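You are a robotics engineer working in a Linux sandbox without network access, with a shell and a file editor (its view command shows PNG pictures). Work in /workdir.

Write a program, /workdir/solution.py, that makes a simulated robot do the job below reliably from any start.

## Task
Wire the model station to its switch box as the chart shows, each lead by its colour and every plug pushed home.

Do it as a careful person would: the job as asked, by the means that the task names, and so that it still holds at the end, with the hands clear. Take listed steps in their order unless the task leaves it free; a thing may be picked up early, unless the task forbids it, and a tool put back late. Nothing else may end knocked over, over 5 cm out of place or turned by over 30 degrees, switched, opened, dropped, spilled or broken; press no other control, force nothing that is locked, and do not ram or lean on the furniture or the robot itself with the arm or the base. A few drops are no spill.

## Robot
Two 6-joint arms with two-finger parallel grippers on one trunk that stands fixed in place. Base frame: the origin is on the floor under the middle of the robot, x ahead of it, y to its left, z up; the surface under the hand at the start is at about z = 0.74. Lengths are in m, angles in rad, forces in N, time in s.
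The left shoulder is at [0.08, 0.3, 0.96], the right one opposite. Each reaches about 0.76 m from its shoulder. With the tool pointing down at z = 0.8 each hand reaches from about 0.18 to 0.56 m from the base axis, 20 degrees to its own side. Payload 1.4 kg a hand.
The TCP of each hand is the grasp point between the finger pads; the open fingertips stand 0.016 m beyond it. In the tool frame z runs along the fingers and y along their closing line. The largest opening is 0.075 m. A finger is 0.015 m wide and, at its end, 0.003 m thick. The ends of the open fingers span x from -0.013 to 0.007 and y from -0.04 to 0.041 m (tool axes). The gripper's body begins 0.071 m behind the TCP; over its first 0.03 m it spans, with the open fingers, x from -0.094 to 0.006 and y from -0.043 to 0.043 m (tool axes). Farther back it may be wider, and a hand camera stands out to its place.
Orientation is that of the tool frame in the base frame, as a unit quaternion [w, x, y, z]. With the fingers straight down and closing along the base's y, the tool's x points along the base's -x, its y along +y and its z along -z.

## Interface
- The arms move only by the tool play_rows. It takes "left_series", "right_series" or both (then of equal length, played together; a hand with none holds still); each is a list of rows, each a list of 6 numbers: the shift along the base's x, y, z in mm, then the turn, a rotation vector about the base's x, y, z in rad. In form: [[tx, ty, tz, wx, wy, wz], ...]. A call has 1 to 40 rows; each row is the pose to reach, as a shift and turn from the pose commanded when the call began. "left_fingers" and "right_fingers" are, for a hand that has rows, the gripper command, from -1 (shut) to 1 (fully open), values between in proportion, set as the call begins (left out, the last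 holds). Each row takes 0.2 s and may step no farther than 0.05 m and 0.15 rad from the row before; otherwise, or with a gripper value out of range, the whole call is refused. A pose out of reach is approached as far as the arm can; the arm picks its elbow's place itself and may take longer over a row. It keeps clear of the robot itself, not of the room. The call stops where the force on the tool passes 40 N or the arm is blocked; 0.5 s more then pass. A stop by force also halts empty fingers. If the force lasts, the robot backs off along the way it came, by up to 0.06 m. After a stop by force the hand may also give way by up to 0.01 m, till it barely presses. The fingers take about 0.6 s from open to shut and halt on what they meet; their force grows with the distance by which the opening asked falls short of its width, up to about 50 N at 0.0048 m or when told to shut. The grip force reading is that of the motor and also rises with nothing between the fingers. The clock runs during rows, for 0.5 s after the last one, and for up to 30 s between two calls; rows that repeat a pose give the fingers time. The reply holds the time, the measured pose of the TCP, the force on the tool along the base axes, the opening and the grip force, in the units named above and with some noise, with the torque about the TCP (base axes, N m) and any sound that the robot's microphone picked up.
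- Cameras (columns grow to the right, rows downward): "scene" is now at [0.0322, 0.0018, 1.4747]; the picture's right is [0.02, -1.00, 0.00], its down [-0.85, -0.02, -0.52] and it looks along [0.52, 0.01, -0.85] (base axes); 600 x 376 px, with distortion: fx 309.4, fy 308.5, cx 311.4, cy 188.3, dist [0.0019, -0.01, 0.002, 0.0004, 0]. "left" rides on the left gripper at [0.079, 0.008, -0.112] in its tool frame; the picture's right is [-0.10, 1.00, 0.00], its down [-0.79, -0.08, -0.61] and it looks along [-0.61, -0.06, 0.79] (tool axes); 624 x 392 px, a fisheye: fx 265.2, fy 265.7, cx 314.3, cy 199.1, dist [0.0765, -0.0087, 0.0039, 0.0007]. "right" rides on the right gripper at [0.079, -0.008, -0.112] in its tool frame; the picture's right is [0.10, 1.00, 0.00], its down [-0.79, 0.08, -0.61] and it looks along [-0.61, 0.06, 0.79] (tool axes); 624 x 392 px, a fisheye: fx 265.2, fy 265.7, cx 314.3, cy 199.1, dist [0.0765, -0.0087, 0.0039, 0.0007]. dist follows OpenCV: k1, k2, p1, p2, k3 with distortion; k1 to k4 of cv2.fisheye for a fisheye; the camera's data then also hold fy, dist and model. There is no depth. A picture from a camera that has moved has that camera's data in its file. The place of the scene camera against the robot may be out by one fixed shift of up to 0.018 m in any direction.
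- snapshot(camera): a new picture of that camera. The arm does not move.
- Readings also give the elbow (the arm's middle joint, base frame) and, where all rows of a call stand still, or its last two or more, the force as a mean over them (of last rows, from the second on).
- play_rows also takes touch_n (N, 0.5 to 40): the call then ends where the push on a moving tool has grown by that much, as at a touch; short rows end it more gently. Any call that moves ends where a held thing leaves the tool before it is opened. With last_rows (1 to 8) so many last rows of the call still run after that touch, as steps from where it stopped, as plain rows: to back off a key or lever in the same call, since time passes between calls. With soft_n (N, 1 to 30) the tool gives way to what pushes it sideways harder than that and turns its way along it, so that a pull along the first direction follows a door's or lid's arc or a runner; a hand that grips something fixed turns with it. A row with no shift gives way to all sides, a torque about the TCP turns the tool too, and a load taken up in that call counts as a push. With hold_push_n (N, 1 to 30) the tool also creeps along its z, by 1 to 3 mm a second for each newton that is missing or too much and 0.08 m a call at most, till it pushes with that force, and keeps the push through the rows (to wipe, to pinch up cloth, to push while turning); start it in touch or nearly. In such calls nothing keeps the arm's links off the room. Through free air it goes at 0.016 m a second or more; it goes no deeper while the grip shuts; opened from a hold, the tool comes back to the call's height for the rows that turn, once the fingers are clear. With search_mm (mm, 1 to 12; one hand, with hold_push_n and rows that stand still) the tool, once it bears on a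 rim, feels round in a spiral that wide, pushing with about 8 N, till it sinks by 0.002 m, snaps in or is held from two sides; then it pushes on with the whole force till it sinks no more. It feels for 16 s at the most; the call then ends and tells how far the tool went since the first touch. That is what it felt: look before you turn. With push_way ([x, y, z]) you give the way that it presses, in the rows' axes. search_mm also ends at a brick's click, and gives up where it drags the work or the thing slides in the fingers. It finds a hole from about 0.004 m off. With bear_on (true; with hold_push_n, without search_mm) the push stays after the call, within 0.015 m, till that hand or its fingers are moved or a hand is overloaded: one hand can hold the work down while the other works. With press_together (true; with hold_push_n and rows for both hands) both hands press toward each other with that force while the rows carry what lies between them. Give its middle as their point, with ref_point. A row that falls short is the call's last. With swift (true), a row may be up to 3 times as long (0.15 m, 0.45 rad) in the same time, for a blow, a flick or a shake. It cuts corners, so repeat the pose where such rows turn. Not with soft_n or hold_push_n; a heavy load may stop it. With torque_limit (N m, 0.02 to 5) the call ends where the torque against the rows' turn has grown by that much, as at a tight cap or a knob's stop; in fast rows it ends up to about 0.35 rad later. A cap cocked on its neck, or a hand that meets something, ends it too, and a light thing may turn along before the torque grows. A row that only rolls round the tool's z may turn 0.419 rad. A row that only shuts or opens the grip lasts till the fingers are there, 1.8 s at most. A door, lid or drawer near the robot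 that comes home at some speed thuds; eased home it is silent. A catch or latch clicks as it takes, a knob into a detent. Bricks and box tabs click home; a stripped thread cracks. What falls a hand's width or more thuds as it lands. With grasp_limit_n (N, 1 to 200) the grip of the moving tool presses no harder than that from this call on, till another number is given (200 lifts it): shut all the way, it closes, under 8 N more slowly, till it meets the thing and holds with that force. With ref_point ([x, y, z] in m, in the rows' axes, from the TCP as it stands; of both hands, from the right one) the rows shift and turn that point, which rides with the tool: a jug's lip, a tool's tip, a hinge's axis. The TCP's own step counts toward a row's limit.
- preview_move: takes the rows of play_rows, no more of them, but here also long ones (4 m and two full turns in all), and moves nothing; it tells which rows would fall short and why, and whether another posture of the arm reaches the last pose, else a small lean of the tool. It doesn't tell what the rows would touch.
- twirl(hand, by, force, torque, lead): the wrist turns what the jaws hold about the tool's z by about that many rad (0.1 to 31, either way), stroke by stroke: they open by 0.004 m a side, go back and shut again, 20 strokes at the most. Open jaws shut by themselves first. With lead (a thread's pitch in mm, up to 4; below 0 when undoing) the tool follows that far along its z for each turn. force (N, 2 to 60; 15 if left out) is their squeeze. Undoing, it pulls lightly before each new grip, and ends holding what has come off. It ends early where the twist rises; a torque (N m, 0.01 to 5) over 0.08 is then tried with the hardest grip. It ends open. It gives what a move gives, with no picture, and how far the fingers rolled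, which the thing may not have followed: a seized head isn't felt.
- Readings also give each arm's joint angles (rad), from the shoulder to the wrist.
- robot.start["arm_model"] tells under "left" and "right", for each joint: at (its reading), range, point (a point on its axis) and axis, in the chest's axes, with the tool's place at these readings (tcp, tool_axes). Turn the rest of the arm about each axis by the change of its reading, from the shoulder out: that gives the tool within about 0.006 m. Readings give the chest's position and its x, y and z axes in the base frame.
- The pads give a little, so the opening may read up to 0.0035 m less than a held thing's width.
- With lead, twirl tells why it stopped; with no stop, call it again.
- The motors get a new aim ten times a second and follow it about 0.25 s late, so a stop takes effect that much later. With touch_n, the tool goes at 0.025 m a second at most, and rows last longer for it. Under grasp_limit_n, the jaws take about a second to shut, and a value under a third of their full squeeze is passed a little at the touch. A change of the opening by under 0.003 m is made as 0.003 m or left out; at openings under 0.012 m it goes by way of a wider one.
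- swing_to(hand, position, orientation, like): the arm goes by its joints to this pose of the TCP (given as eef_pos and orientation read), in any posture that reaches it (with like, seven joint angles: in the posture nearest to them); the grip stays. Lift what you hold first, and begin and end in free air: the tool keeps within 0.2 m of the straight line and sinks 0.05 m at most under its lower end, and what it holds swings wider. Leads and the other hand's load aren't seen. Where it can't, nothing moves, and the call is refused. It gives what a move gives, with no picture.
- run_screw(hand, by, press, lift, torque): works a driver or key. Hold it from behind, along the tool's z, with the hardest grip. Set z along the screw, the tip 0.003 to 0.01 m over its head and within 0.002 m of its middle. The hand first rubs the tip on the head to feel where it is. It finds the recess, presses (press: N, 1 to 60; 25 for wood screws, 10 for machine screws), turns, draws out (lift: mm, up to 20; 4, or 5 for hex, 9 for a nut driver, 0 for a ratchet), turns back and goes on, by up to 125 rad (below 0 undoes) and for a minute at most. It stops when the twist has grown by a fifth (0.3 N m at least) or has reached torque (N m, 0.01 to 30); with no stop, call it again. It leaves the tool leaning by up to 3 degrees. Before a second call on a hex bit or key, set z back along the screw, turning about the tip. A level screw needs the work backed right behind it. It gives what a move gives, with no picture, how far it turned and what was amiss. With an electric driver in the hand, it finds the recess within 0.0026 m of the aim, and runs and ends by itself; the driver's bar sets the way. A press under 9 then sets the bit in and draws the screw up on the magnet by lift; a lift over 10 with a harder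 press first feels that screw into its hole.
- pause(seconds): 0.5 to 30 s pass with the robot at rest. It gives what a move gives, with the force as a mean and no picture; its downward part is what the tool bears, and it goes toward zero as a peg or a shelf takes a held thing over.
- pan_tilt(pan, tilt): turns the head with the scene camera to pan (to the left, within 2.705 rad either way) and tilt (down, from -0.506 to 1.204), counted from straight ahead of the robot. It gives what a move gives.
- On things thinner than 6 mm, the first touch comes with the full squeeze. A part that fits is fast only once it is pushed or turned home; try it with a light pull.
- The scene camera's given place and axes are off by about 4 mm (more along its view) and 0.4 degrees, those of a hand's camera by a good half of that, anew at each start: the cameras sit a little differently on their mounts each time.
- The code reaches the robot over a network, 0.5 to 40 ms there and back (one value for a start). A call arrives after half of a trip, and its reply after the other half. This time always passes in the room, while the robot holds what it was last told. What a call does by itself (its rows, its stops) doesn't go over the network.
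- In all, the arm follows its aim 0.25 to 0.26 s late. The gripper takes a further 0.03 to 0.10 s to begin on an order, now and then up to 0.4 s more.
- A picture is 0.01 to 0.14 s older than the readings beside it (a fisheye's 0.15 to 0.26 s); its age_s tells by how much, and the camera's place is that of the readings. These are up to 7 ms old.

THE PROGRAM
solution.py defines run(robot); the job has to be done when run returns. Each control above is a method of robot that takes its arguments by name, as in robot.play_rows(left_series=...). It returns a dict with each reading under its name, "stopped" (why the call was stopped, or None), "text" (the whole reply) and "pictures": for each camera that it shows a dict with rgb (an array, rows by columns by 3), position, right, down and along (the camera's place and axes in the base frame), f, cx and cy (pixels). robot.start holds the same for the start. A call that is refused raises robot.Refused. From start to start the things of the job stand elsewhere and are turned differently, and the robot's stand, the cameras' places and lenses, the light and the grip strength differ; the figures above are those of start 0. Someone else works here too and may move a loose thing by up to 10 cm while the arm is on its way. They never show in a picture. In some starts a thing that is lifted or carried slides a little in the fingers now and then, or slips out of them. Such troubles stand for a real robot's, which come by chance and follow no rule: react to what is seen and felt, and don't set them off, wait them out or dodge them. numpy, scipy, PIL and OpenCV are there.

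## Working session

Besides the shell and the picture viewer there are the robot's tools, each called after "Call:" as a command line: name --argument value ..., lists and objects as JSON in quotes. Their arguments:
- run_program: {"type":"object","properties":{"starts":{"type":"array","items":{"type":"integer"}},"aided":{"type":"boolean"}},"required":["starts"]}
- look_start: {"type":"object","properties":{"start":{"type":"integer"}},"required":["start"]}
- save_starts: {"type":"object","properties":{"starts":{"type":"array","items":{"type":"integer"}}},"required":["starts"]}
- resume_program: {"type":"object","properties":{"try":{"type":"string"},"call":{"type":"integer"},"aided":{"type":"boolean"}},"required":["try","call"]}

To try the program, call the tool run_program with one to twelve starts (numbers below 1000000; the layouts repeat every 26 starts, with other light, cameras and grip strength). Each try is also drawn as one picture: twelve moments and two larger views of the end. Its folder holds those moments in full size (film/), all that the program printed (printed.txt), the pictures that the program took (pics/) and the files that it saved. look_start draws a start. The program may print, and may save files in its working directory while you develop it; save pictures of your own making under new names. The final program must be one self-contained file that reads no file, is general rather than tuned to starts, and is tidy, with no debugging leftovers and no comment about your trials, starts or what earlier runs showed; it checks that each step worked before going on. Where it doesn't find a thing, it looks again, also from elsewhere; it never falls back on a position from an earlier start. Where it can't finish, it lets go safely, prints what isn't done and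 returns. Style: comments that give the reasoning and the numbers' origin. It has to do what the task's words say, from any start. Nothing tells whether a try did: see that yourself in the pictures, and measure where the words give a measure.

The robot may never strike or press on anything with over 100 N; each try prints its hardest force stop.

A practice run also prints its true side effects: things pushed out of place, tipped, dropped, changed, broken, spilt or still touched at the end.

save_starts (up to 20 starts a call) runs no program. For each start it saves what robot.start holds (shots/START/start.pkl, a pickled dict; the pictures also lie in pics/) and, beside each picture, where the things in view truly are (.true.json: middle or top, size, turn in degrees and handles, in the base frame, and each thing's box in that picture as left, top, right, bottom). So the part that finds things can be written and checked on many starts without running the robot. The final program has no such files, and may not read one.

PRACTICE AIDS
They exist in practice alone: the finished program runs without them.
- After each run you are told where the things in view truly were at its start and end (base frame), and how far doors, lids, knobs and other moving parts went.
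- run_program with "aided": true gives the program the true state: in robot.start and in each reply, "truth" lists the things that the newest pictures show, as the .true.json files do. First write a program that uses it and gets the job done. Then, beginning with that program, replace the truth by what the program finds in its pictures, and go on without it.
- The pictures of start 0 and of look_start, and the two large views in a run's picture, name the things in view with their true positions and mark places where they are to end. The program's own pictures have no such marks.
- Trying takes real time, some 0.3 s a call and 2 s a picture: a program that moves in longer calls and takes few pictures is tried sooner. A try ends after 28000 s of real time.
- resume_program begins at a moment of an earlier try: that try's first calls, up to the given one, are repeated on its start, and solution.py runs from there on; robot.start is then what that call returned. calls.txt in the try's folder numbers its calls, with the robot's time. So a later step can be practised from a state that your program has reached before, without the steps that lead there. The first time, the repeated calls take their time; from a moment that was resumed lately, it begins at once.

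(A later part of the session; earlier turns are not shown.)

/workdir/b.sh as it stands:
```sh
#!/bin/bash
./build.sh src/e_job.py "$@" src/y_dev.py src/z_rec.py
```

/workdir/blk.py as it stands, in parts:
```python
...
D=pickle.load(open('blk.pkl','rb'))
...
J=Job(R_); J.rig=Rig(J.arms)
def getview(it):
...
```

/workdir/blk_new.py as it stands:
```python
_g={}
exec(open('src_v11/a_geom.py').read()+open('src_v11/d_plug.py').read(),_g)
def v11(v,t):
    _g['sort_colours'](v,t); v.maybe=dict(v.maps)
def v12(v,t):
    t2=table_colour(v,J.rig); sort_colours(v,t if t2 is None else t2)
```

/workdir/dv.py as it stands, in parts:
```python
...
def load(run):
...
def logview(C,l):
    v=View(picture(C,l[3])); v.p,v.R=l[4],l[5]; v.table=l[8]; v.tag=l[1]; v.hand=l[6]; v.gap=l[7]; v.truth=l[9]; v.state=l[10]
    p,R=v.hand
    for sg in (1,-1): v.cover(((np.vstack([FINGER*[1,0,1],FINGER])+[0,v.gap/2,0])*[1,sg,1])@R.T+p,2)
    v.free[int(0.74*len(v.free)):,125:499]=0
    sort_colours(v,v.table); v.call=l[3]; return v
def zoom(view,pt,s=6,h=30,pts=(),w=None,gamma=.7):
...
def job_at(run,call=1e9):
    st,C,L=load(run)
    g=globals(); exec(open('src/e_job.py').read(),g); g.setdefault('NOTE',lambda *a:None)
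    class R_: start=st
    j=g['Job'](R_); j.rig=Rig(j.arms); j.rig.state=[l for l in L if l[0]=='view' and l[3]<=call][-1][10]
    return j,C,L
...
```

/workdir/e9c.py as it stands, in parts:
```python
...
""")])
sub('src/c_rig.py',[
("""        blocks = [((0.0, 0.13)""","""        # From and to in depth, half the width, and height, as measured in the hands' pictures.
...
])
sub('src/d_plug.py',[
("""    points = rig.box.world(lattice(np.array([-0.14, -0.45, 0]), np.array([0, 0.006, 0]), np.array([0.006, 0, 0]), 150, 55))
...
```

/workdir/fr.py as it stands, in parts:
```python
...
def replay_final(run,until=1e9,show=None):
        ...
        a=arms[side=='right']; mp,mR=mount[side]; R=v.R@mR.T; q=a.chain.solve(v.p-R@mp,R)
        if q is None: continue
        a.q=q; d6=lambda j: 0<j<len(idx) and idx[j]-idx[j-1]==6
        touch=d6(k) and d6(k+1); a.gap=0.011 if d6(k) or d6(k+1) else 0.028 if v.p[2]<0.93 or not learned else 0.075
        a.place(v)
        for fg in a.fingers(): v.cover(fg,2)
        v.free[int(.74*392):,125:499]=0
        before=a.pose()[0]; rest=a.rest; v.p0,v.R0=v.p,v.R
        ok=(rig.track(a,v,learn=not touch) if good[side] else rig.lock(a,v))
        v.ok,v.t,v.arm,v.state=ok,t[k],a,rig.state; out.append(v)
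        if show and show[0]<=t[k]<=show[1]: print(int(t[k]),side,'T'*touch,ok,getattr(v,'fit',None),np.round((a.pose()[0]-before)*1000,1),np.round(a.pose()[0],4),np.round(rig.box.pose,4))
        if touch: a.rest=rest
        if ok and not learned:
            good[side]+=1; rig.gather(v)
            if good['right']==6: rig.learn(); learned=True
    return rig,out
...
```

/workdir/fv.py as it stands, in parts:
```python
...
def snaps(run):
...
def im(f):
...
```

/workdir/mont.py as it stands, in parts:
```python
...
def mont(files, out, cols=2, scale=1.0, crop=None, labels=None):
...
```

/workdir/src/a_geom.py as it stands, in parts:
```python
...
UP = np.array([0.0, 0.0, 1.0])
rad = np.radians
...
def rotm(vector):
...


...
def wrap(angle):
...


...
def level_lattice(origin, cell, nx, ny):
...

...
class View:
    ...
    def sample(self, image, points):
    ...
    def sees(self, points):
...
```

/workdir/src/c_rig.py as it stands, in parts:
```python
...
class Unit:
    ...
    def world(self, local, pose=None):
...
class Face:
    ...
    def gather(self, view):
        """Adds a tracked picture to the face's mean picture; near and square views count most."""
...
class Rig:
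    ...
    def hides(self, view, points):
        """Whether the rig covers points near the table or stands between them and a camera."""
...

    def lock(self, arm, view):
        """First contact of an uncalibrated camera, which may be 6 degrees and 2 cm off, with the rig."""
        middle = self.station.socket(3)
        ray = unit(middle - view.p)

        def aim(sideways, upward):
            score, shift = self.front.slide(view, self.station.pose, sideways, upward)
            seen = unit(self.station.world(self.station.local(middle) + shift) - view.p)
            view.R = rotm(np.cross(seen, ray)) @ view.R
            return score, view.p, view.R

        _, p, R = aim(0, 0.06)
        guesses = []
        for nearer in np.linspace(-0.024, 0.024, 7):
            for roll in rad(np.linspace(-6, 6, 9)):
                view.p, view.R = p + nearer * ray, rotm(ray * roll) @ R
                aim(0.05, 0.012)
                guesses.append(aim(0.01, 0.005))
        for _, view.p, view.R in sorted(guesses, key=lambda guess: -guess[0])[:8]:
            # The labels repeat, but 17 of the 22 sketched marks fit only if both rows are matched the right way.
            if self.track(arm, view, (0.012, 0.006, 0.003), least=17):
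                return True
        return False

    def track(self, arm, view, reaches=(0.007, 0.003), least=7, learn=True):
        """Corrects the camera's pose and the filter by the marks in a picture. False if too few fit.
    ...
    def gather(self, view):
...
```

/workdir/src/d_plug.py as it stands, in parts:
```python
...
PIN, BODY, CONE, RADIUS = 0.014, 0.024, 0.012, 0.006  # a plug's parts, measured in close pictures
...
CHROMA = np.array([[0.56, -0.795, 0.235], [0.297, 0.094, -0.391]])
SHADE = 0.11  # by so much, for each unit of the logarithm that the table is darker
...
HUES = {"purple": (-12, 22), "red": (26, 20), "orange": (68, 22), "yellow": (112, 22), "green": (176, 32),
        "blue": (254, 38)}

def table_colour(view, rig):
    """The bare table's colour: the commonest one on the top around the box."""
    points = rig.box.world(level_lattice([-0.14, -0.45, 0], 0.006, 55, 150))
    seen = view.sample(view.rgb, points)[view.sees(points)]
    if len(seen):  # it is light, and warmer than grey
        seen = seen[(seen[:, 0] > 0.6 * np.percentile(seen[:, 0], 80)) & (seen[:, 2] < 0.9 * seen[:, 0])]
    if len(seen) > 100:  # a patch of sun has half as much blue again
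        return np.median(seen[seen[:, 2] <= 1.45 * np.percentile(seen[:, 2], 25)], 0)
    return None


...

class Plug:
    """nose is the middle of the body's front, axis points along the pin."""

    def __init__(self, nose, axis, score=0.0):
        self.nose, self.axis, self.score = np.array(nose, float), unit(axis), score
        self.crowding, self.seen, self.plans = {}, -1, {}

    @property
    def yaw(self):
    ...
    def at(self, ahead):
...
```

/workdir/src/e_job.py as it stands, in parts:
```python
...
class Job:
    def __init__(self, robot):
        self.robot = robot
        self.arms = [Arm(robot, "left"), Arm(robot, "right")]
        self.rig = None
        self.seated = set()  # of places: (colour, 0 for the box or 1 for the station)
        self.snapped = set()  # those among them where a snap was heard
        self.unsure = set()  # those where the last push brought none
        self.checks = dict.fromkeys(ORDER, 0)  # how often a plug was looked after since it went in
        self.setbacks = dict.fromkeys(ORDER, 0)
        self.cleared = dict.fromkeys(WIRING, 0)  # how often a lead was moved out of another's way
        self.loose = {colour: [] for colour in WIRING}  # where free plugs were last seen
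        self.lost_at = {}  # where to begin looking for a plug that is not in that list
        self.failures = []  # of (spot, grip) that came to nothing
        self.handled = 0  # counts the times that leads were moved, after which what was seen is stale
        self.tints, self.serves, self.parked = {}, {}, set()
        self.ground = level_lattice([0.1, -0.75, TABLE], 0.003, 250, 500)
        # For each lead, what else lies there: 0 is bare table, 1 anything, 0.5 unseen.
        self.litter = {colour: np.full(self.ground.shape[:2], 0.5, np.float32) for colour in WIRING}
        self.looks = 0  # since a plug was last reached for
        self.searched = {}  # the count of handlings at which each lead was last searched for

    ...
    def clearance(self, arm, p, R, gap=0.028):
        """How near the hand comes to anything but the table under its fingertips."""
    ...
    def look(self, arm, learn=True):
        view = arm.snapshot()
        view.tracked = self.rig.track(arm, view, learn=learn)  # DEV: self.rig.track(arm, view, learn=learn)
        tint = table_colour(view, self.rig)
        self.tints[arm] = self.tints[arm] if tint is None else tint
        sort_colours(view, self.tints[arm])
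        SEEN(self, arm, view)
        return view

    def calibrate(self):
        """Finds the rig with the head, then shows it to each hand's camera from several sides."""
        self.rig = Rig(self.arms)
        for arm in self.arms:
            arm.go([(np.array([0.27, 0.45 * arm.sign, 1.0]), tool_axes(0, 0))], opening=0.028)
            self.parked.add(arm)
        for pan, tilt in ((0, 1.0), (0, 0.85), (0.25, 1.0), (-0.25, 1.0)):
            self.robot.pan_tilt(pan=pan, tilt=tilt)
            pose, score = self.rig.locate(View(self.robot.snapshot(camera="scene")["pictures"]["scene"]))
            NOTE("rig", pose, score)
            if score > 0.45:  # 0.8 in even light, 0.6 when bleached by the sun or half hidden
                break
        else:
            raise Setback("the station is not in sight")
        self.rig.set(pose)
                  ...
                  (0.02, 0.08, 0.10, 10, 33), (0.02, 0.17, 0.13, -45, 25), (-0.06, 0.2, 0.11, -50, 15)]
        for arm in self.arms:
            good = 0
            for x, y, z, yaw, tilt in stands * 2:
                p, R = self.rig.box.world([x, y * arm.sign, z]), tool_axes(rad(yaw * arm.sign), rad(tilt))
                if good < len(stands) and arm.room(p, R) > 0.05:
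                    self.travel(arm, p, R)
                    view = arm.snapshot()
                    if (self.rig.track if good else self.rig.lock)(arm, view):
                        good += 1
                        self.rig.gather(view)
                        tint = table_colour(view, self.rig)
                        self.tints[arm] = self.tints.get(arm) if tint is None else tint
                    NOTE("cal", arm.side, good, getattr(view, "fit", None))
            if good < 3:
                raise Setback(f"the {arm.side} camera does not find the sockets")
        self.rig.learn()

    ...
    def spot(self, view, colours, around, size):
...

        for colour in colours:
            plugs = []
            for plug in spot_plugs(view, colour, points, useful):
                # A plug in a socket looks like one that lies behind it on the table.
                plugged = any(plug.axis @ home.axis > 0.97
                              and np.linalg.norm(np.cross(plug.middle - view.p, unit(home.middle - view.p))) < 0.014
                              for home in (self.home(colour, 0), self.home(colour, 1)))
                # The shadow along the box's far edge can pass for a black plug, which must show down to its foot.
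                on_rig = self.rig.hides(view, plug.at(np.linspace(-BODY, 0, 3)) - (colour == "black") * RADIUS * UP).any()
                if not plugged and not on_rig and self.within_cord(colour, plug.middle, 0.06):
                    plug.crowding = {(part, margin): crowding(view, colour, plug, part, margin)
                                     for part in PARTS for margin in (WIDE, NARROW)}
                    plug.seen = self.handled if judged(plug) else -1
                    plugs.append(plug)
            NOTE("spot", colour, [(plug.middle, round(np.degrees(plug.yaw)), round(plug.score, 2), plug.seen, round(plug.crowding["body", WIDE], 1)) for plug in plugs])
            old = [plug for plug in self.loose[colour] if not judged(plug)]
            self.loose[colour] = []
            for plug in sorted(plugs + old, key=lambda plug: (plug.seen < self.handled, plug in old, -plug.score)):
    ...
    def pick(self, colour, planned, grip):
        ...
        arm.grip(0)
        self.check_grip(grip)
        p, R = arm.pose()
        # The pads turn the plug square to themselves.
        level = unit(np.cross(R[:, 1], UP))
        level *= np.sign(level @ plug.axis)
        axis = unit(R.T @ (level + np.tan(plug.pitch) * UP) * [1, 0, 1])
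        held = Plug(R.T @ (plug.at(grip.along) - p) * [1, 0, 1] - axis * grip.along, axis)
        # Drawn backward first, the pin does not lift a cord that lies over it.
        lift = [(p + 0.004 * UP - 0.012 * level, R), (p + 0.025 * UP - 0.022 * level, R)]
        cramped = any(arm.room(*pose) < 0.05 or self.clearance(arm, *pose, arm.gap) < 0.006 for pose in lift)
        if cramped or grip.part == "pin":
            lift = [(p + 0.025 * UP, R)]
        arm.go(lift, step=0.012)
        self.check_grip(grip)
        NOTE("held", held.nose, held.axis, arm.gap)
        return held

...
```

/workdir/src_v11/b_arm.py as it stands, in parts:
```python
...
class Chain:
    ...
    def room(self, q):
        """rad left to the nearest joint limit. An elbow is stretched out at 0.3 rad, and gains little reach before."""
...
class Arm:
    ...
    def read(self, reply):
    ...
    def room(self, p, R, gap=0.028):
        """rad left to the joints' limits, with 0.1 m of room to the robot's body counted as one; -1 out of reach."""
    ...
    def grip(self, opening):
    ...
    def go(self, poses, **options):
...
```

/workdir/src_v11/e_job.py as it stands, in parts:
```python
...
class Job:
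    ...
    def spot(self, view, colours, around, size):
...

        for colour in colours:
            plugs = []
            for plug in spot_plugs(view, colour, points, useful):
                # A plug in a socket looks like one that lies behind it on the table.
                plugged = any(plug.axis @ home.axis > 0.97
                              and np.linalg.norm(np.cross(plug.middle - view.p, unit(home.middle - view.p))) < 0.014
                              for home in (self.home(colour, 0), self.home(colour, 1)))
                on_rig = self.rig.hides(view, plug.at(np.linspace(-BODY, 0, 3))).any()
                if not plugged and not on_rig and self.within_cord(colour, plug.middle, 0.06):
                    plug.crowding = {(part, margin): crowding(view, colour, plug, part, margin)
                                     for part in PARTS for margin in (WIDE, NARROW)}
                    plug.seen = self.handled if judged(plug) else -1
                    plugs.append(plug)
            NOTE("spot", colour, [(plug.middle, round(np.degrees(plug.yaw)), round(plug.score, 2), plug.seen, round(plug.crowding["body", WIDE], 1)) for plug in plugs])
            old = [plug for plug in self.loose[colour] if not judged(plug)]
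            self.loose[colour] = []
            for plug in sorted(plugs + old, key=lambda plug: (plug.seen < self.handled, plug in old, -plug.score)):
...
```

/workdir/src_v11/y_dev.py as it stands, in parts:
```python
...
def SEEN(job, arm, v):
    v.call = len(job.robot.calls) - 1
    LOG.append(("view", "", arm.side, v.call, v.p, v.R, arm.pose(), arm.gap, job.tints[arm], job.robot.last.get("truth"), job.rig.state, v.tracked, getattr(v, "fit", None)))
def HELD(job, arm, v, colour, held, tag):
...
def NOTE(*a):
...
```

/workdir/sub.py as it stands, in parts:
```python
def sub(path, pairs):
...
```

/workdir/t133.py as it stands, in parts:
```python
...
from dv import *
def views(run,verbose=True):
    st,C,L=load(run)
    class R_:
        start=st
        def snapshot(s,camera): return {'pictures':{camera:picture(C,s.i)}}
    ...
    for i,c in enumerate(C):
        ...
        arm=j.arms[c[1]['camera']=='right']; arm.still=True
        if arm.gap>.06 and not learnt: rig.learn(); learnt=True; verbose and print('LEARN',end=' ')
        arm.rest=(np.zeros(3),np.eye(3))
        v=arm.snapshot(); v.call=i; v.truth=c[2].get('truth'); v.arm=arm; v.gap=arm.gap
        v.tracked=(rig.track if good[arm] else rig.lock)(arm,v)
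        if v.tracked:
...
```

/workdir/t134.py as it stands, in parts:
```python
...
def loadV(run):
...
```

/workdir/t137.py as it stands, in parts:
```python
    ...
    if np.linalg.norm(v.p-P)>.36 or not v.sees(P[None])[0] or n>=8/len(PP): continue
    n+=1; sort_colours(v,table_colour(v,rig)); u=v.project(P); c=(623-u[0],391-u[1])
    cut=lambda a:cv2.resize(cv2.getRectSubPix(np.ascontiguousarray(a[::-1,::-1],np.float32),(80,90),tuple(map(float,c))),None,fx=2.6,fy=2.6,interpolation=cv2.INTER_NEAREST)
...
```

View /workdir/v/a.png

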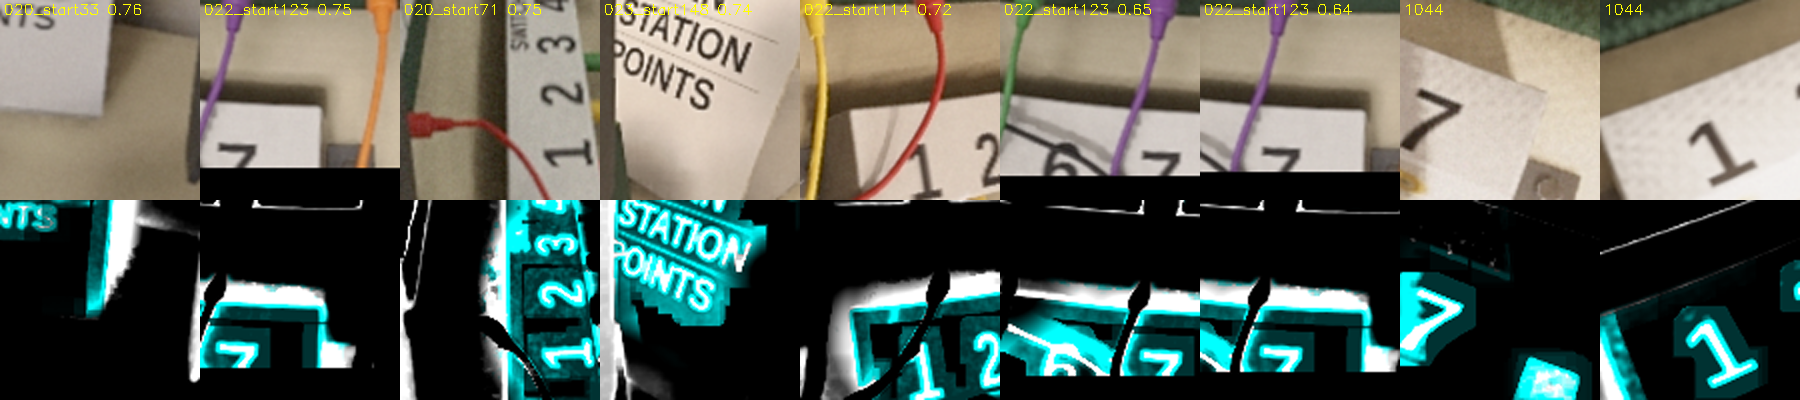

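```bash
cd /workdir && cat > t139.py <<'E'
from blk import *
from t134 import loadV
def frac(v,rig):
    points = rig.box.world(level_lattice([-0.14, -0.45, 0], 0.006, 55, 150))
    seen = v.sample(v.rgb, points)[v.sees(points)&~rig.hides(v,points)]+3
    if len(seen)<100: return 0
    seen=seen[seen[:,0]>0.45*np.percentile(seen[:,0],80)]
    dim=np.median(seen[seen[:,2]<=np.percentile(seen[:,2],40)],0)
    s=seen/dim
    return ((s[:,0]>1.25)&(s[:,2]>1.2*s[:,0])).mean()
out={}
for it in D[::2]:
    v=getview(it); out.setdefault(it['run'],[]).append(frac(v,J.rig))
for r,f in sorted(out.items(),key=lambda x:-max(x[1]))[:12]: print(r,np.sort(f)[::-1][:6].round(3))
for r in ('036_start200','036_start1009','036_start1044','036_start1033'):
    rig,V=loadV(r); print(r,np.round([frac(v,rig) for v in V],2))
E
python t139.py
```

```text
021_start94 [0.638 0.632 0.209 0.182 0.18  0.17 ]
021_start20 [0.506 0.309 0.291 0.275 0.272 0.261]
022_start107 [0.362 0.24  0.109 0.058 0.05  0.048]
022_start123 [0.24  0.037 0.029 0.019 0.018 0.017]
020_start27 [0.214 0.017 0.007 0.007 0.006 0.005]
020_start38 [0.163 0.15  0.031 0.023 0.012 0.01 ]
020_start60 [0.152 0.115 0.061 0.016 0.016 0.013]
021_start39 [0.116 0.109 0.108 0.065 0.031 0.029]
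022_start112 [0.114 0.01  0.009 0.007 0.007 0.005]
020_start32 [0.106 0.1   0.031 0.028 0.019 0.016]
023_start144 [0.099 0.087 0.08  0.058 0.008 0.002]
021_start70 [0.096 0.088 0.071 0.068 0.036 0.02 ]
036_start200 [0.37 0.34 0.32 0.21 0.33 0.15 0.39 0.35 0.33 0.22 0.33 0.15 0.34 0.22 0.31 0.52 0.09 0.22 0.24 0.2  0.22 0.56 0.17 0.21 0.05 0.33 0.24 0.26 0.19]
036_start1009 [0.4  0.37 0.37 0.3  0.34 0.19 0.41 0.37 0.37 0.3  0.35 0.18 0.42 0.29 0.36 0.49 0.21 0.23 0.26 0.21 0.45 0.31 0.22 0.23 0.41 0.38 0.29 0.28 0.19]
036_start1044 [0.35 0.24 0.27 0.44 0.23 0.21 0.37 0.3  0.29 0.33 0.27 0.19 0.35 0.3  0.26 0.28 0.26 0.33 0.3  0.24 0.24 0.27 0.26 0.23 0.26]
036_start1033 [0.05 0.07 0.08 0.05 0.06 0.04 0.03 0.05 0.11 0.02 0.09 0.03 0.03 0.04 0.05 0.   0.02 0.06 0.01 0.   0.04 0.09 0.09]
```

```bash
cd /workdir && sed -i 's/^def views(run,verbose=True):/def views(run,verbose=True,cal=False):/; s/        if arm.gap>.06 and not learnt: rig.learn()/        if arm.gap>.06 and cal: break\n        if arm.gap>.06 and not learnt: rig.learn()/' t133.py && cat > t140.py <<'E'
from t133 import *
from multiprocessing import Pool
cv2.setNumThreads(1)
def frac(v,rig):
    points = rig.box.world(level_lattice([-0.12, -0.42, 0], 0.006, 50, 140))
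    seen = v.sample(v.rgb, points)[v.sees(points)&~rig.hides(v,points)]+3
    dim=np.percentile(seen,30,axis=0)
    s=seen/dim
    return ((s[:,0]>1.3)&(s[:,2]>1.15*s[:,0])).mean()
def work(r):
    j,V=views(r,False,True); V=[v for v in V if v.tracked]
    return r,round(float(np.median([frac(v,j.rig) for v in V])),2),len(V),min(V[0].fit[0],next((v for v in V if v.arm.side=='right'),V[0]).fit[0])
runs=[d.split('/')[1] for d in sorted(glob.glob('runs/02[0-3]_*/log.pkl')+glob.glob('runs/036_*/log.pkl'))]
print([x for x in sorted(Pool(2).map(work,runs),key=lambda x:-x[1])])
E
time python t140.py | sed 's/_start/:/g'
```

```text
[('036:1009', 0.33, 14, 18), ('036:200', 0.31, 10, 17), ('036:1044', 0.27, 12, 19), ('021:20', 0.08, 12, 22), ('022:123', 0.04, 12, 22), ('036:1033', 0.02, 12, 22), ('020:32', 0.01, 12, 22), ('020:60', 0.01, 12, 22), ('020:71', 0.01, 12, 22), ('022:107', 0.01, 12, 22), ('022:109', 0.01, 12, 22), ('020:27', 0.0, 12, 21), ('020:31', 0.0, 12, 22), ('020:33', 0.0, 12, 22), ('020:35', 0.0, 12, 22), ('020:37', 0.0, 12, 22), ('020:38', 0.0, 12, 22), ('020:54', 0.0, 12, 22), ('020:68', 0.0, 12, 22), ('020:73', 0.0, 12, 22), ('021:15', 0.0, 12, 22), ('021:22', 0.0, 12, 22), ('021:23', 0.0, 12, 22), ('021:24', 0.0, 12, 22), ('021:25', 0.0, 12, 22), ('021:39', 0.0, 12, 22), ('021:58', 0.0, 12, 22), ('021:70', 0.0, 12, 22), ('021:83', 0.0, 12, 22), ('021:94', 0.0, 12, 20), ('021:97', 0.0, 12, 22), ('022:104', 0.0, 12, 22), ('022:110', 0.0, 12, 22), ('022:112', 0.0, 12, 22), ('022:114', 0.0, 12, 22), ('022:120', 0.0, 12, 21), ('022:121', 0.0, 12, 22), ('022:127', 0.0, 12, 22), ('022:128', 0.0, 12, 22), ('022:129', 0.0, 12, 22), ('023:131', 0.0, 12, 22), ('023:132', 0.0, 12, 22), ('023:134', 0.0, 12, 22), ('023:137', 0.0, 12, 22), ('023:139', 0.0, 12, 22), ('023:141',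 0.0, 12, 22), ('023:142', 0.0, 12, 22), ('023:143', 0.0, 12, 22), ('023:144', 0.0, 12, 22), ('023:145', 0.0, 12, 22), ('023:148', 0.0, 12, 22), ('023:151', 0.0, 12, 22)]
real	3m3.199s
user	5m36.706s
sys	0m7.018s
```

```bash
cd /workdir && python - <<'E'
from sub import sub
s=open('src/d_plug.py').read()
a=s.index('def table_colour'); b=s.index('class Plug:')
new='''def table_colour(view, rig, sun):
    """The bare table's colour: the commonest one on the top around the box, outside any patch of sun."""
    points = rig.box.world(level_lattice([-0.14, -0.45, 0], 0.006, 55, 150))
    seen = view.sample(view.rgb, points)[view.sees(points)]
    if len(seen):  # it is light, and warmer than grey
        seen = seen[(seen[:, 0] > (0.6 - 0.15 * sun) * np.percentile(seen[:, 0], 80)) & (seen[:, 2] < 0.9 * seen[:, 0])]
    if len(seen) and sun:
        seen = seen[seen[:, 2] < 1.4 * np.percentile(seen[:, 2], 25)]
    return np.median(seen, 0) if len(seen) > 100 else None


def sun_share(view, rig):
    """The share of the table in direct sun, where it is much brighter than elsewhere, and clipped toward white."""
    points = rig.box.world(level_lattice([-0.12, -0.42, 0], 0.006, 50, 140))
    seen = view.sample(view.rgb, points)[view.sees(points) & ~rig.hides(view, points)] + 3
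    red, _, blue = (seen / np.percentile(seen, 30, axis=0)).T
    return np.mean((red > 1.3) & (blue > 1.15 * red))


def colouring(shares):
    """For each pixel: how dark it is, how pink, how warm, how vivid from 0 to 1, and its hue."""
    logs = np.log(shares)
    pink, warm = np.moveaxis(logs @ CHROMA.T.astype(np.float32), -1, 0)
    dark = np.maximum(-logs.max(-1), 0)
    # Without colour is all from white and black, at -0.08, to the bare table in shade.
    warmer = warm - np.clip(warm, -0.08, SHADE * dark)
    # Leads have a strength of 0.4 or more, and a third of that where a pixel is half table.
    vivid = np.clip((np.hypot(pink, warmer) - 0.04) / 0.18, 0, 1)
    return dark, pink, warm, vivid, np.arctan2((warm + warmer) / 2, pink)


def sort_colours(view, table, sun):
    """Gives a picture two maps for each lead, from 0 to 1: how much each pixel looks like it, and may be of it."""
    view.shares = ((cv2.GaussianBlur(view.rgb, (0, 0), 0.6) + 3) / (table + 3)).astype(np.float32)
    dark, pink, warm, vivid, hue = colouring(view.shares)
    for colour, (own, width) in HUES.items():
        off = np.degrees(np.abs(wrap(hue - np.float32(rad(own)))))
        view.maps[colour] = vivid * np.clip((width - off) / 10 + 0.5, 0, 1)
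    # A camera smears colour more than brightness, which tints a black edge brown; blurring both alike undoes that.
    _, _, soft_warm, soft_vivid, _ = colouring(cv2.GaussianBlur(view.shares, (0, 0), 2))
    tinted = np.minimum(cv2.GaussianBlur(vivid, (0, 0), 1), 2 * soft_vivid)
    colder = SHADE * dark - np.minimum(cv2.GaussianBlur(warm, (0, 0), 0.6), soft_warm)
    # A black plug is 0.2 colder than a shadow that is as dark.
    black = np.clip(colder / 0.1 - 0.5, 0, 1) * np.clip(dark / 0.25 - 1, 0, 1) * np.clip(2 - 4 * tinted, 0, 1)
    # Among the glare of direct sun it is a dull brown instead, 0.05 to 0.1 pinker than its shadow, with a grey sheen.
    glare = sun * np.clip(6 * (view.shares / np.float32([1.1, 1.1, 1.3])).min(-1) - 6, 0, 1)
    dull = (np.clip(8 * cv2.blur(glare, (41, 41)) - 0.5, 0, 1)
            * np.clip(3.5 - 5 * np.maximum(soft_vivid, vivid * (dark == 0)), 0, 1))
    brown = dull * np.clip((pink + 0.05 * dark) / 0.03 - 1.1, 0, 1) * (view.shares.max(-1) < 1.05)
    sheen = dull * np.clip(colder / 0.04 - 0.5, 0, 1) * (1 - 0.8 * glare)
    # Closing fills in a small highlight.
    view.maps["black"] = cv2.morphologyEx(np.maximum(black, brown), cv2.MORPH_CLOSE, np.ones((3, 3)))
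    view.clutter = np.clip(np.maximum(vivid, view.maps["black"]) / 0.25 - 1.6, 0, 1)
    # The sun bleaches the side of a plug that faces it, so glare within a plug's width of a colour may be of it too.
    for colour, share in view.maps.items():
        near = cv2.dilate(cv2.erode(share, np.ones((2, 2))), np.ones((19, 19)))
        view.maybe[colour] = np.maximum(share, near * (sheen if colour == "black" else 0.7 * glare))


'''
open('src/d_plug.py','w').write(s[:a]+new+s[b:])
sub('src/e_job.py',[
("""                # The shadow along the box's far edge can pass for a black plug, which must show down to its foot.
                on_rig = self.rig.hides(view, plug.at(np.linspace(-BODY, 0, 3)) - (colour == "black") * RADIUS * UP).any()
""","""                on_rig = self.rig.hides(view, plug.at(np.linspace(-BODY, 0, 3))).any()
"""),
("""        self.rig = None
""","""        self.rig, self.sun = None, False
"""),
("""        tint = table_colour(view, self.rig)
        self.tints[arm] = self.tints[arm] if tint is None else tint
        sort_colours(view, self.tints[arm])
""","""        tint = table_colour(view, self.rig, self.sun)
        self.tints[arm] = self.tints[arm] if tint is None else tint
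        sort_colours(view, self.tints[arm], self.sun)
"""),
("""        for arm in self.arms:
            good = 0
            for x, y, z, yaw, tilt in stands * 2:
""","""        sun_shares = []
        for arm in self.arms:
            good = 0
            for k, (x, y, z, yaw, tilt) in enumerate(stands * 3):
"""),
("""                    if (self.rig.track if good else self.rig.lock)(arm, view):
                        good += 1
                        self.rig.gather(view)
                        tint = table_colour(view, self.rig)
""","""                    # In even light 20 or more of the 22 sketched marks fit; hard shadows may leave only 13.
                    if self.rig.track(arm, view) if good else self.rig.lock(arm, view, 17 if k < len(stands) else 12):
                        good += 1
                        self.rig.gather(view)
                        sun_shares.append(sun_share(view, self.rig))
                        self.sun = bool(np.median(sun_shares) > 0.1)
                        tint = table_colour(view, self.rig, self.sun)
"""),
("""                    NOTE("cal", arm.side, good,""","""                    NOTE("cal", arm.side, good, self.sun,"""),
])
sub('src/c_rig.py',[("    def lock(self, arm, view):","    def lock(self, arm, view, least):"),
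("""            # The labels repeat, but 17 of the 22 sketched marks fit only if both rows are matched the right way.
            if self.track(arm, view, (0.012, 0.006, 0.003), least=17):""","""            # The labels repeat, but most of the marks fit only if both rows are matched the right way.
            if self.track(arm, view, (0.012, 0.006, 0.003), least):""")])
sub('dv.py',[("sort_colours(v,v.table)","sort_colours(v,v.table,len(l)>13 and l[13])")])
sub('src/y_dev.py',[('getattr(v, "fit", None)))','getattr(v, "fit", None), job.sun))')])
sub('t133.py',[("(rig.track if good[arm] else rig.lock)(arm,v)","rig.track(arm,v) if good[arm] else rig.lock(arm,v,13)")])
sub('fr.py',[("rig.lock(a,v)","rig.lock(a,v,17)")])
E
sed -i 's/table_colour(v,rig))/table_colour(v,rig,True),True)/' t134.py t136.py t137.py; python t133.py 036_start200 | tail -2; python t136.py black orange
```

```text
l+ 17/17 0.24 | l+ 14/14 0.34 | l+ 12/12 0.36 | l+ 15/15 0.35 | l+ 9/9 0.34 | l- None | l+ 17/17 0.27 | l+ 14/14 0.31 | l+ 12/12 0.33 | l+ 14/15 0.37 | l+ 7/7 0.30 | l- None | r+ 16/16 0.36 | r+ 13/13 0.32 | r+ 12/12 0.38 | r+ 13/13 0.36 | r- None | r- None | LEARN r- None | r+ 8/8 0.43 | r+ 13/13 0.21 | r- None | r+ 29/29 0.28 | r+ 17/17 0.15 | r+ 17/17 0.29 | l- None | l+ 15/15 0.34 | l- None | l- None | 
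[ 0.4723 -0.1597 -0.0225] [ 0.367  -0.1573 -0.0144]
036_start200
   ('orange', 0.29) [0.8, 0.79, 0.73, 0.72]
   ('orange', 0.34) [0.54, 0.62, 0.58]
  fp [('bla', 0.86, 0.381, -0.464, 65), ('bla', 0.61, 0.344, -0.447, -117), ('ora', 0.48), ('bla', 0.96, 0.382, -0.464, 64), ('bla', 0.85, 0.344, -0.447, 66), ('ora', 0.43), ('bla', 0.81, 0.384, -0.464, 65), ('bla', 0.57, 0.349, -0.444, 71), ('ora', 0.44), ('bla', 0.63, 0.624, -0.434, 12), ('bla', 0.53, 0.65, -0.36, 27)]
036_start1009
   ('orange', 0.4) [0.6, 0.7, 0.57]
   ('orange', 0.44) [0.75, 0.48]
  fp [('bla', 0.86, 0.459, -0.165, 109), ('bla', 0.95, 0.497, -0.153, 102), ('bla', 0.53, 0.517, -0.295, -10), ('ora', 0.41), ('bla', 0.98, 0.496, -0.154, 103), ('bla', 0.75, 0.458, -0.165, 111), ('bla', 0.64, 0.49, -0.157, 108), ('bla', 0.57, 0.456, -0.175, -72), ('ora', 0.42), ('bla', 0.57, 0.583, 0.345, -169), ('bla', 0.46, 0.601, 0.346, -176)]
036_start1044
   ('orange', 0.31) [0.91, 0.97]
   ('orange', 0.35) [0.92, 0.92, 0.85, 0.86]
  fp [('bla', 0.46, 0.411, -0.266, -82), ('ora', 0.57), ('bla', 0.61, 0.441, -0.25, 103), ('bla', 0.61, 0.402, -0.259, 104), ('bla', 0.81, 0.447, -0.249, 107), ('bla', 0.6, 0.411, -0.26, 98), ('bla', 0.72, 0.487, -0.124, -88), ('bla', 0.72, 0.482, -0.143, -110), ('bla', 0.49, 0.483, -0.128, -86), ('bla', 0.83, 0.404, -0.25, 105), ('bla', 0.77, 0.443, -0.247, 109), ('bla', 0.56, 0.481, 0.096, 87), ('bla', 0.78, 0.486, 0.116, 92), ('bla', 0.49, 0.486, 0.07, -93), ('bla', 0.49, 0.486, 0.104, -91)]
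```

```bash
cd /workdir && python - <<'E'
from sub import sub
sub('src/e_job.py',[("""        # Drawn backward first, the pin does not lift a cord that lies over it.
        lift = [(p + 0.004 * UP - 0.012 * level, R), (p + 0.025 * UP - 0.022 * level, R)]
        cramped = any(arm.room(*pose) < 0.05 or self.clearance(arm, *pose, arm.gap) < 0.006 for pose in lift)
        if cramped or grip.part == "pin":
            lift = [(p + 0.025 * UP, R)]
        arm.go(lift, step=0.012)
""","""        # Drawn backward first, the pin does not lift a cord that lies over it. Near the robot, a nod makes room for that.
        lifts = [[(p + 0.004 * UP - 0.012 * level, R @ rotm([0, nod / 2, 0])),
                  (p + 0.025 * UP - 0.022 * level, R @ rotm([0, nod, 0]))] for nod in (0, 0.25, 0.5) if grip.part != "pin"]
        lifts = (lift for lift in lifts
                 if all(arm.room(*pose) > 0.05 and self.clearance(arm, *pose, arm.gap) > 0.006 for pose in lift))
        arm.go(next(lifts, [(p + 0.025 * UP, R)]), step=0.012)
""")])
E
grep -E " (touch|nose|poke|push|eased|inspect)" runs/023_start131/dev.txt | cut -c1-130 | sed -n 1,14p; cat > t141.py <<'E'
import re,glob,numpy as np
rows=[]
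for f in sorted(glob.glob('runs/02[0-3]_*/dev.txt')):
    run=f.split('/')[1]; face=None
    for l in open(f):
        m=re.match(r'(\d+) grip \((\w+) (\d)\)',l)
        if m: pl=m[2]+m[3]; face=None
        m=re.match(r'(\d+) (touch|eased) \[([^\]]*)\]',l)
        if m:
            x=float(m[3].split()[0])
            if m[2]=='touch': face=x
            elif face is not None: rows.append((x-face,run,pl,int(m[1]),last-face,F,'snap' in l)); face=None
        m=re.match(r'(\d+) push (\d+) \d+ \[([^\]]*)\]',l)
        if m: last=float(m[3].split()[0]); F=int(m[2])
a=np.array([r[0] for r in rows]); print(len(a),np.percentile(a,[0,1,2,5,10,25,50,75,90,99]).round(1))
for r in sorted(rows)[:14]: print(np.round(r[0],1),r[1:4],round(r[4],1),r[5:])
print()
for r in rows:
    if (r[1][9:],r[2]) in (('32','green0'),('23','yellow0'),('24','yellow0'),('120','blue1'),('114','orange0')): print(np.round(r[0],1),r[1:4],round(r[4],1),r[5:])
print(np.unique([r[5] for r in rows],return_counts=True))
E
python t141.py
```

```text
88 touch [3.1 14.2 0.2] [-5.5 -0.1 1.1]
89 nose [-0.0106 -0.0000 0.0207] [-0.0083 0.0002 0.0207] 0 True 
102 poke [-0.0000 -0.0000] [-0.4087 0.8572 0.5119] [4.2 -1.5 0.4] [9.2 -2.2 0.3] 1.304 [-7.7 -1.0 -1.2]
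103 push 11 20 [14.3 -2.4 0.2] [-11.9 -0.7 -1.7] : snap 
105 eased [14.3 -0.6 -0.2] 0.0108 : snap 5.4
138 touch [3.2 -15.3 2.3] [-8.2 -1.3 0.9]
139 nose [-0.0089 0.0000 0.0219] [-0.0077 -0.0000 0.0197] 2 True 
152 poke [-0.0000 -0.0000] [-0.3885 0.7143 -0.0824] [5.6 -2.3 0.5] [9.2 -2.9 0.6] 0.9907 [-8.4 -0.5 -1.8]
153 push 11 19 [11.0 -3.5 0.3] [-10.8 -0.3 0.3]  
154 push 14 19 [11.5 -3.6 0.2] [-13.4 -0.3 0.6]  
155 push 14 19 [15.5 -3.3 0.3] [-11.9 0.6 0.4] : snap rock
157 eased [15.1 -1.2 -0.1] 0.011 : snap 4.2
206 touch [1.0 -16.9 -0.7] [-5.1 0.3 0.6]
207 nose [-0.0098 0.0000 0.0209] [-0.0098 0.0005 0.0204] 0 True 
661 [ 1.5  6.7  8.6  9.9 11.  12.  12.9 14.  15.1 17.7]
1.5 ('023_start131', 'blue1', 902) 1.5 (19, False)
1.8 ('023_start139', 'blue0', 884) 1.9 (23, False)
2.5 ('023_start139', 'orange1', 420) 3.4 (17, True)
4.5 ('021_start97', 'red1', 564) 5.1 (14, True)
5.8 ('023_start144', 'blue0', 780) 5.8 (14, True)
6.1 ('023_start145', 'purple1', 203) 6.9 (18, True)
6.7 ('020_start35', 'orange1', 420) 6.6 (17, True)
6.7 ('022_start114', 'yellow0', 566) 8.0 (17, False)
7.2 ('023_start131', 'black1', 279) 7.4 (14, True)
7.5 ('022_start120', 'blue1', 974) 8.2 (17, True)
7.7 ('023_start131', 'orange1', 394) 7.2 (11, True)
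8.0 ('023_start132', 'purple1', 256) 8.6 (14, True)
8.5 ('020_start38', 'blue1', 937) 8.5 (14, True)
8.6 ('022_start123', 'purple0', 148) 10.4 (18, False)

15.7 ('020_start32', 'green0', 659) 16.4 (22, False)
12.6 ('021_start23', 'yellow0', 710) 13.5 (17, True)
11.0 ('021_start24', 'yellow0', 598) 11.9 (21, True)
10.7 ('022_start114', 'orange0', 354) 10.9 (14, True)
7.5 ('022_start120', 'blue1', 974) 8.2 (17, True)
(array([11, 14, 16, 17, 18, 19, 20, 21, 22, 23]), array([253, 377,   1,  14,   7,   2,   2,   3,   1,   1]))
```

```bash
cd /workdir && python - <<'E'
from sub import sub
sub('t141.py',[("        m=re.match(r'(\\d+) push","""        m=re.match(r'\\d+ poke .*\\] (\\S+) \\[[^\\[]*$',l)
        if m and face is not None: face=float(m[1])
        m=re.match(r'(\\d+) push""")])
E
python t141.py
```

```text
661 [ 3.7  9.7 11.1 11.7 12.1 12.6 13.2 13.6 13.9 14.7]
3.7 ('021_start94', 'yellow0', 701) 7.0 (18, False)
6.8 ('022_start123', 'purple0', 148) 8.6 (18, False)
7.4 ('022_start114', 'yellow0', 566) 8.7 (17, False)
7.7 ('023_start151', 'red0', 568) 11.5 (16, False)
9.1 ('023_start131', 'blue1', 902) 9.1 (19, False)
9.2 ('021_start97', 'purple0', 135) 11.1 (18, True)
9.3 ('023_start141', 'orange0', 375) 11.1 (19, True)
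10.0 ('023_start139', 'orange1', 420) 10.9 (17, True)
10.2 ('021_start97', 'red1', 564) 10.8 (14, True)
10.5 ('021_start94', 'green0', 881) 12.6 (21, True)
10.7 ('023_start139', 'blue0', 884) 10.8 (23, False)
10.7 ('021_start24', 'yellow0', 598) 11.6 (21, True)
11.0 ('020_start71', 'purple0', 137) 12.6 (18, True)
11.1 ('023_start148', 'red0', 489) 11.8 (14, True)

12.6 ('020_start32', 'green0', 659) 13.3 (22, False)
12.0 ('021_start23', 'yellow0', 710) 12.9 (17, True)
10.7 ('021_start24', 'yellow0', 598) 11.6 (21, True)
13.2 ('022_start114', 'orange0', 354) 13.4 (14, True)
12.4 ('022_start120', 'blue1', 974) 13.1 (17, True)
(array([11, 14, 16, 17, 18, 19, 20, 21, 22, 23]), array([253, 377,   1,  14,   7,   2,   2,   3,   1,   1]))
```

```bash
cd /workdir && cat > t142.py <<'E'
from fv import *
import json
lay=json.load(open('lay.json'))
def ins(run):
    t,f=snaps(run); L=[l.split() for l in open(f'runs/{run}/calls.txt')]; idx=[i for i,l in enumerate(L) if l[3]=='snapshot']
    P=[np.array(json.load(open(x[:-3]+'json'))['position']) for x in f]
    return t,f,P,[k for k in range(2,min(len(idx),len(P))-1) if idx[k-1]-idx[k-2]==6 and idx[k]-idx[k-1]==6]
ims=[];labs=[]
for run,n in (('024_start176',-2),('028_start184',4),('031_start199',-5)):
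    t,f,P,K=ins(run); print(run,[(int(t[k]),round(float(P[k][1]-lay[str(int(run[9:])%26)][1]),2)) for k in K]); k=K[n]
    for j in (k-2,k-1,k,k+1):
        c=im(f[j])[120:320,190:430] if j<=k else cv2.resize(im(f[j])[:,80:550],(240,200),interpolation=cv2.INTER_AREA)
        ims.append(cv2.resize((255*(c/255)**.75).astype(np.uint8),None,fx=1.8,fy=1.8,interpolation=cv2.INTER_CUBIC)); labs.append(f'{run[9:]}:{int(t[j])}')
mont(ims,'v/b.png',4,1,labels=labs)
E
python t142.py
```

```text
024_start176 [(174, -0.13), (241, -0.12), (333, -0.08), (504, 0.0), (566, -0.04), (668, -0.19), (750, 0.14), (831, 0.14), (904, 0.1), (994, 0.2), (1067, 0.06), (1339, 0.04), (1420, -0.04), (1619, 0.0), (1737, 0.06)]
028_start184 [(245, -0.13), (310, -0.12), (389, -0.08), (459, -0.01), (525, -0.04), (632, -0.19), (736, 0.14), (807, 0.14), (929, 0.1), (1026, 0.2), (1089, 0.06), (1159, -0.05), (1245, 0.01), (1306, 0.08)]
031_start199 [(150, -0.13), (222, -0.13), (297, -0.09), (360, -0.0), (426, -0.05), (488, -0.19), (567, 0.15), (630, 0.14), (701, 0.1), (821, 0.21), (931, 0.06), (992, -0.03), (1128, 0.02), (1190, 0.08)]
```

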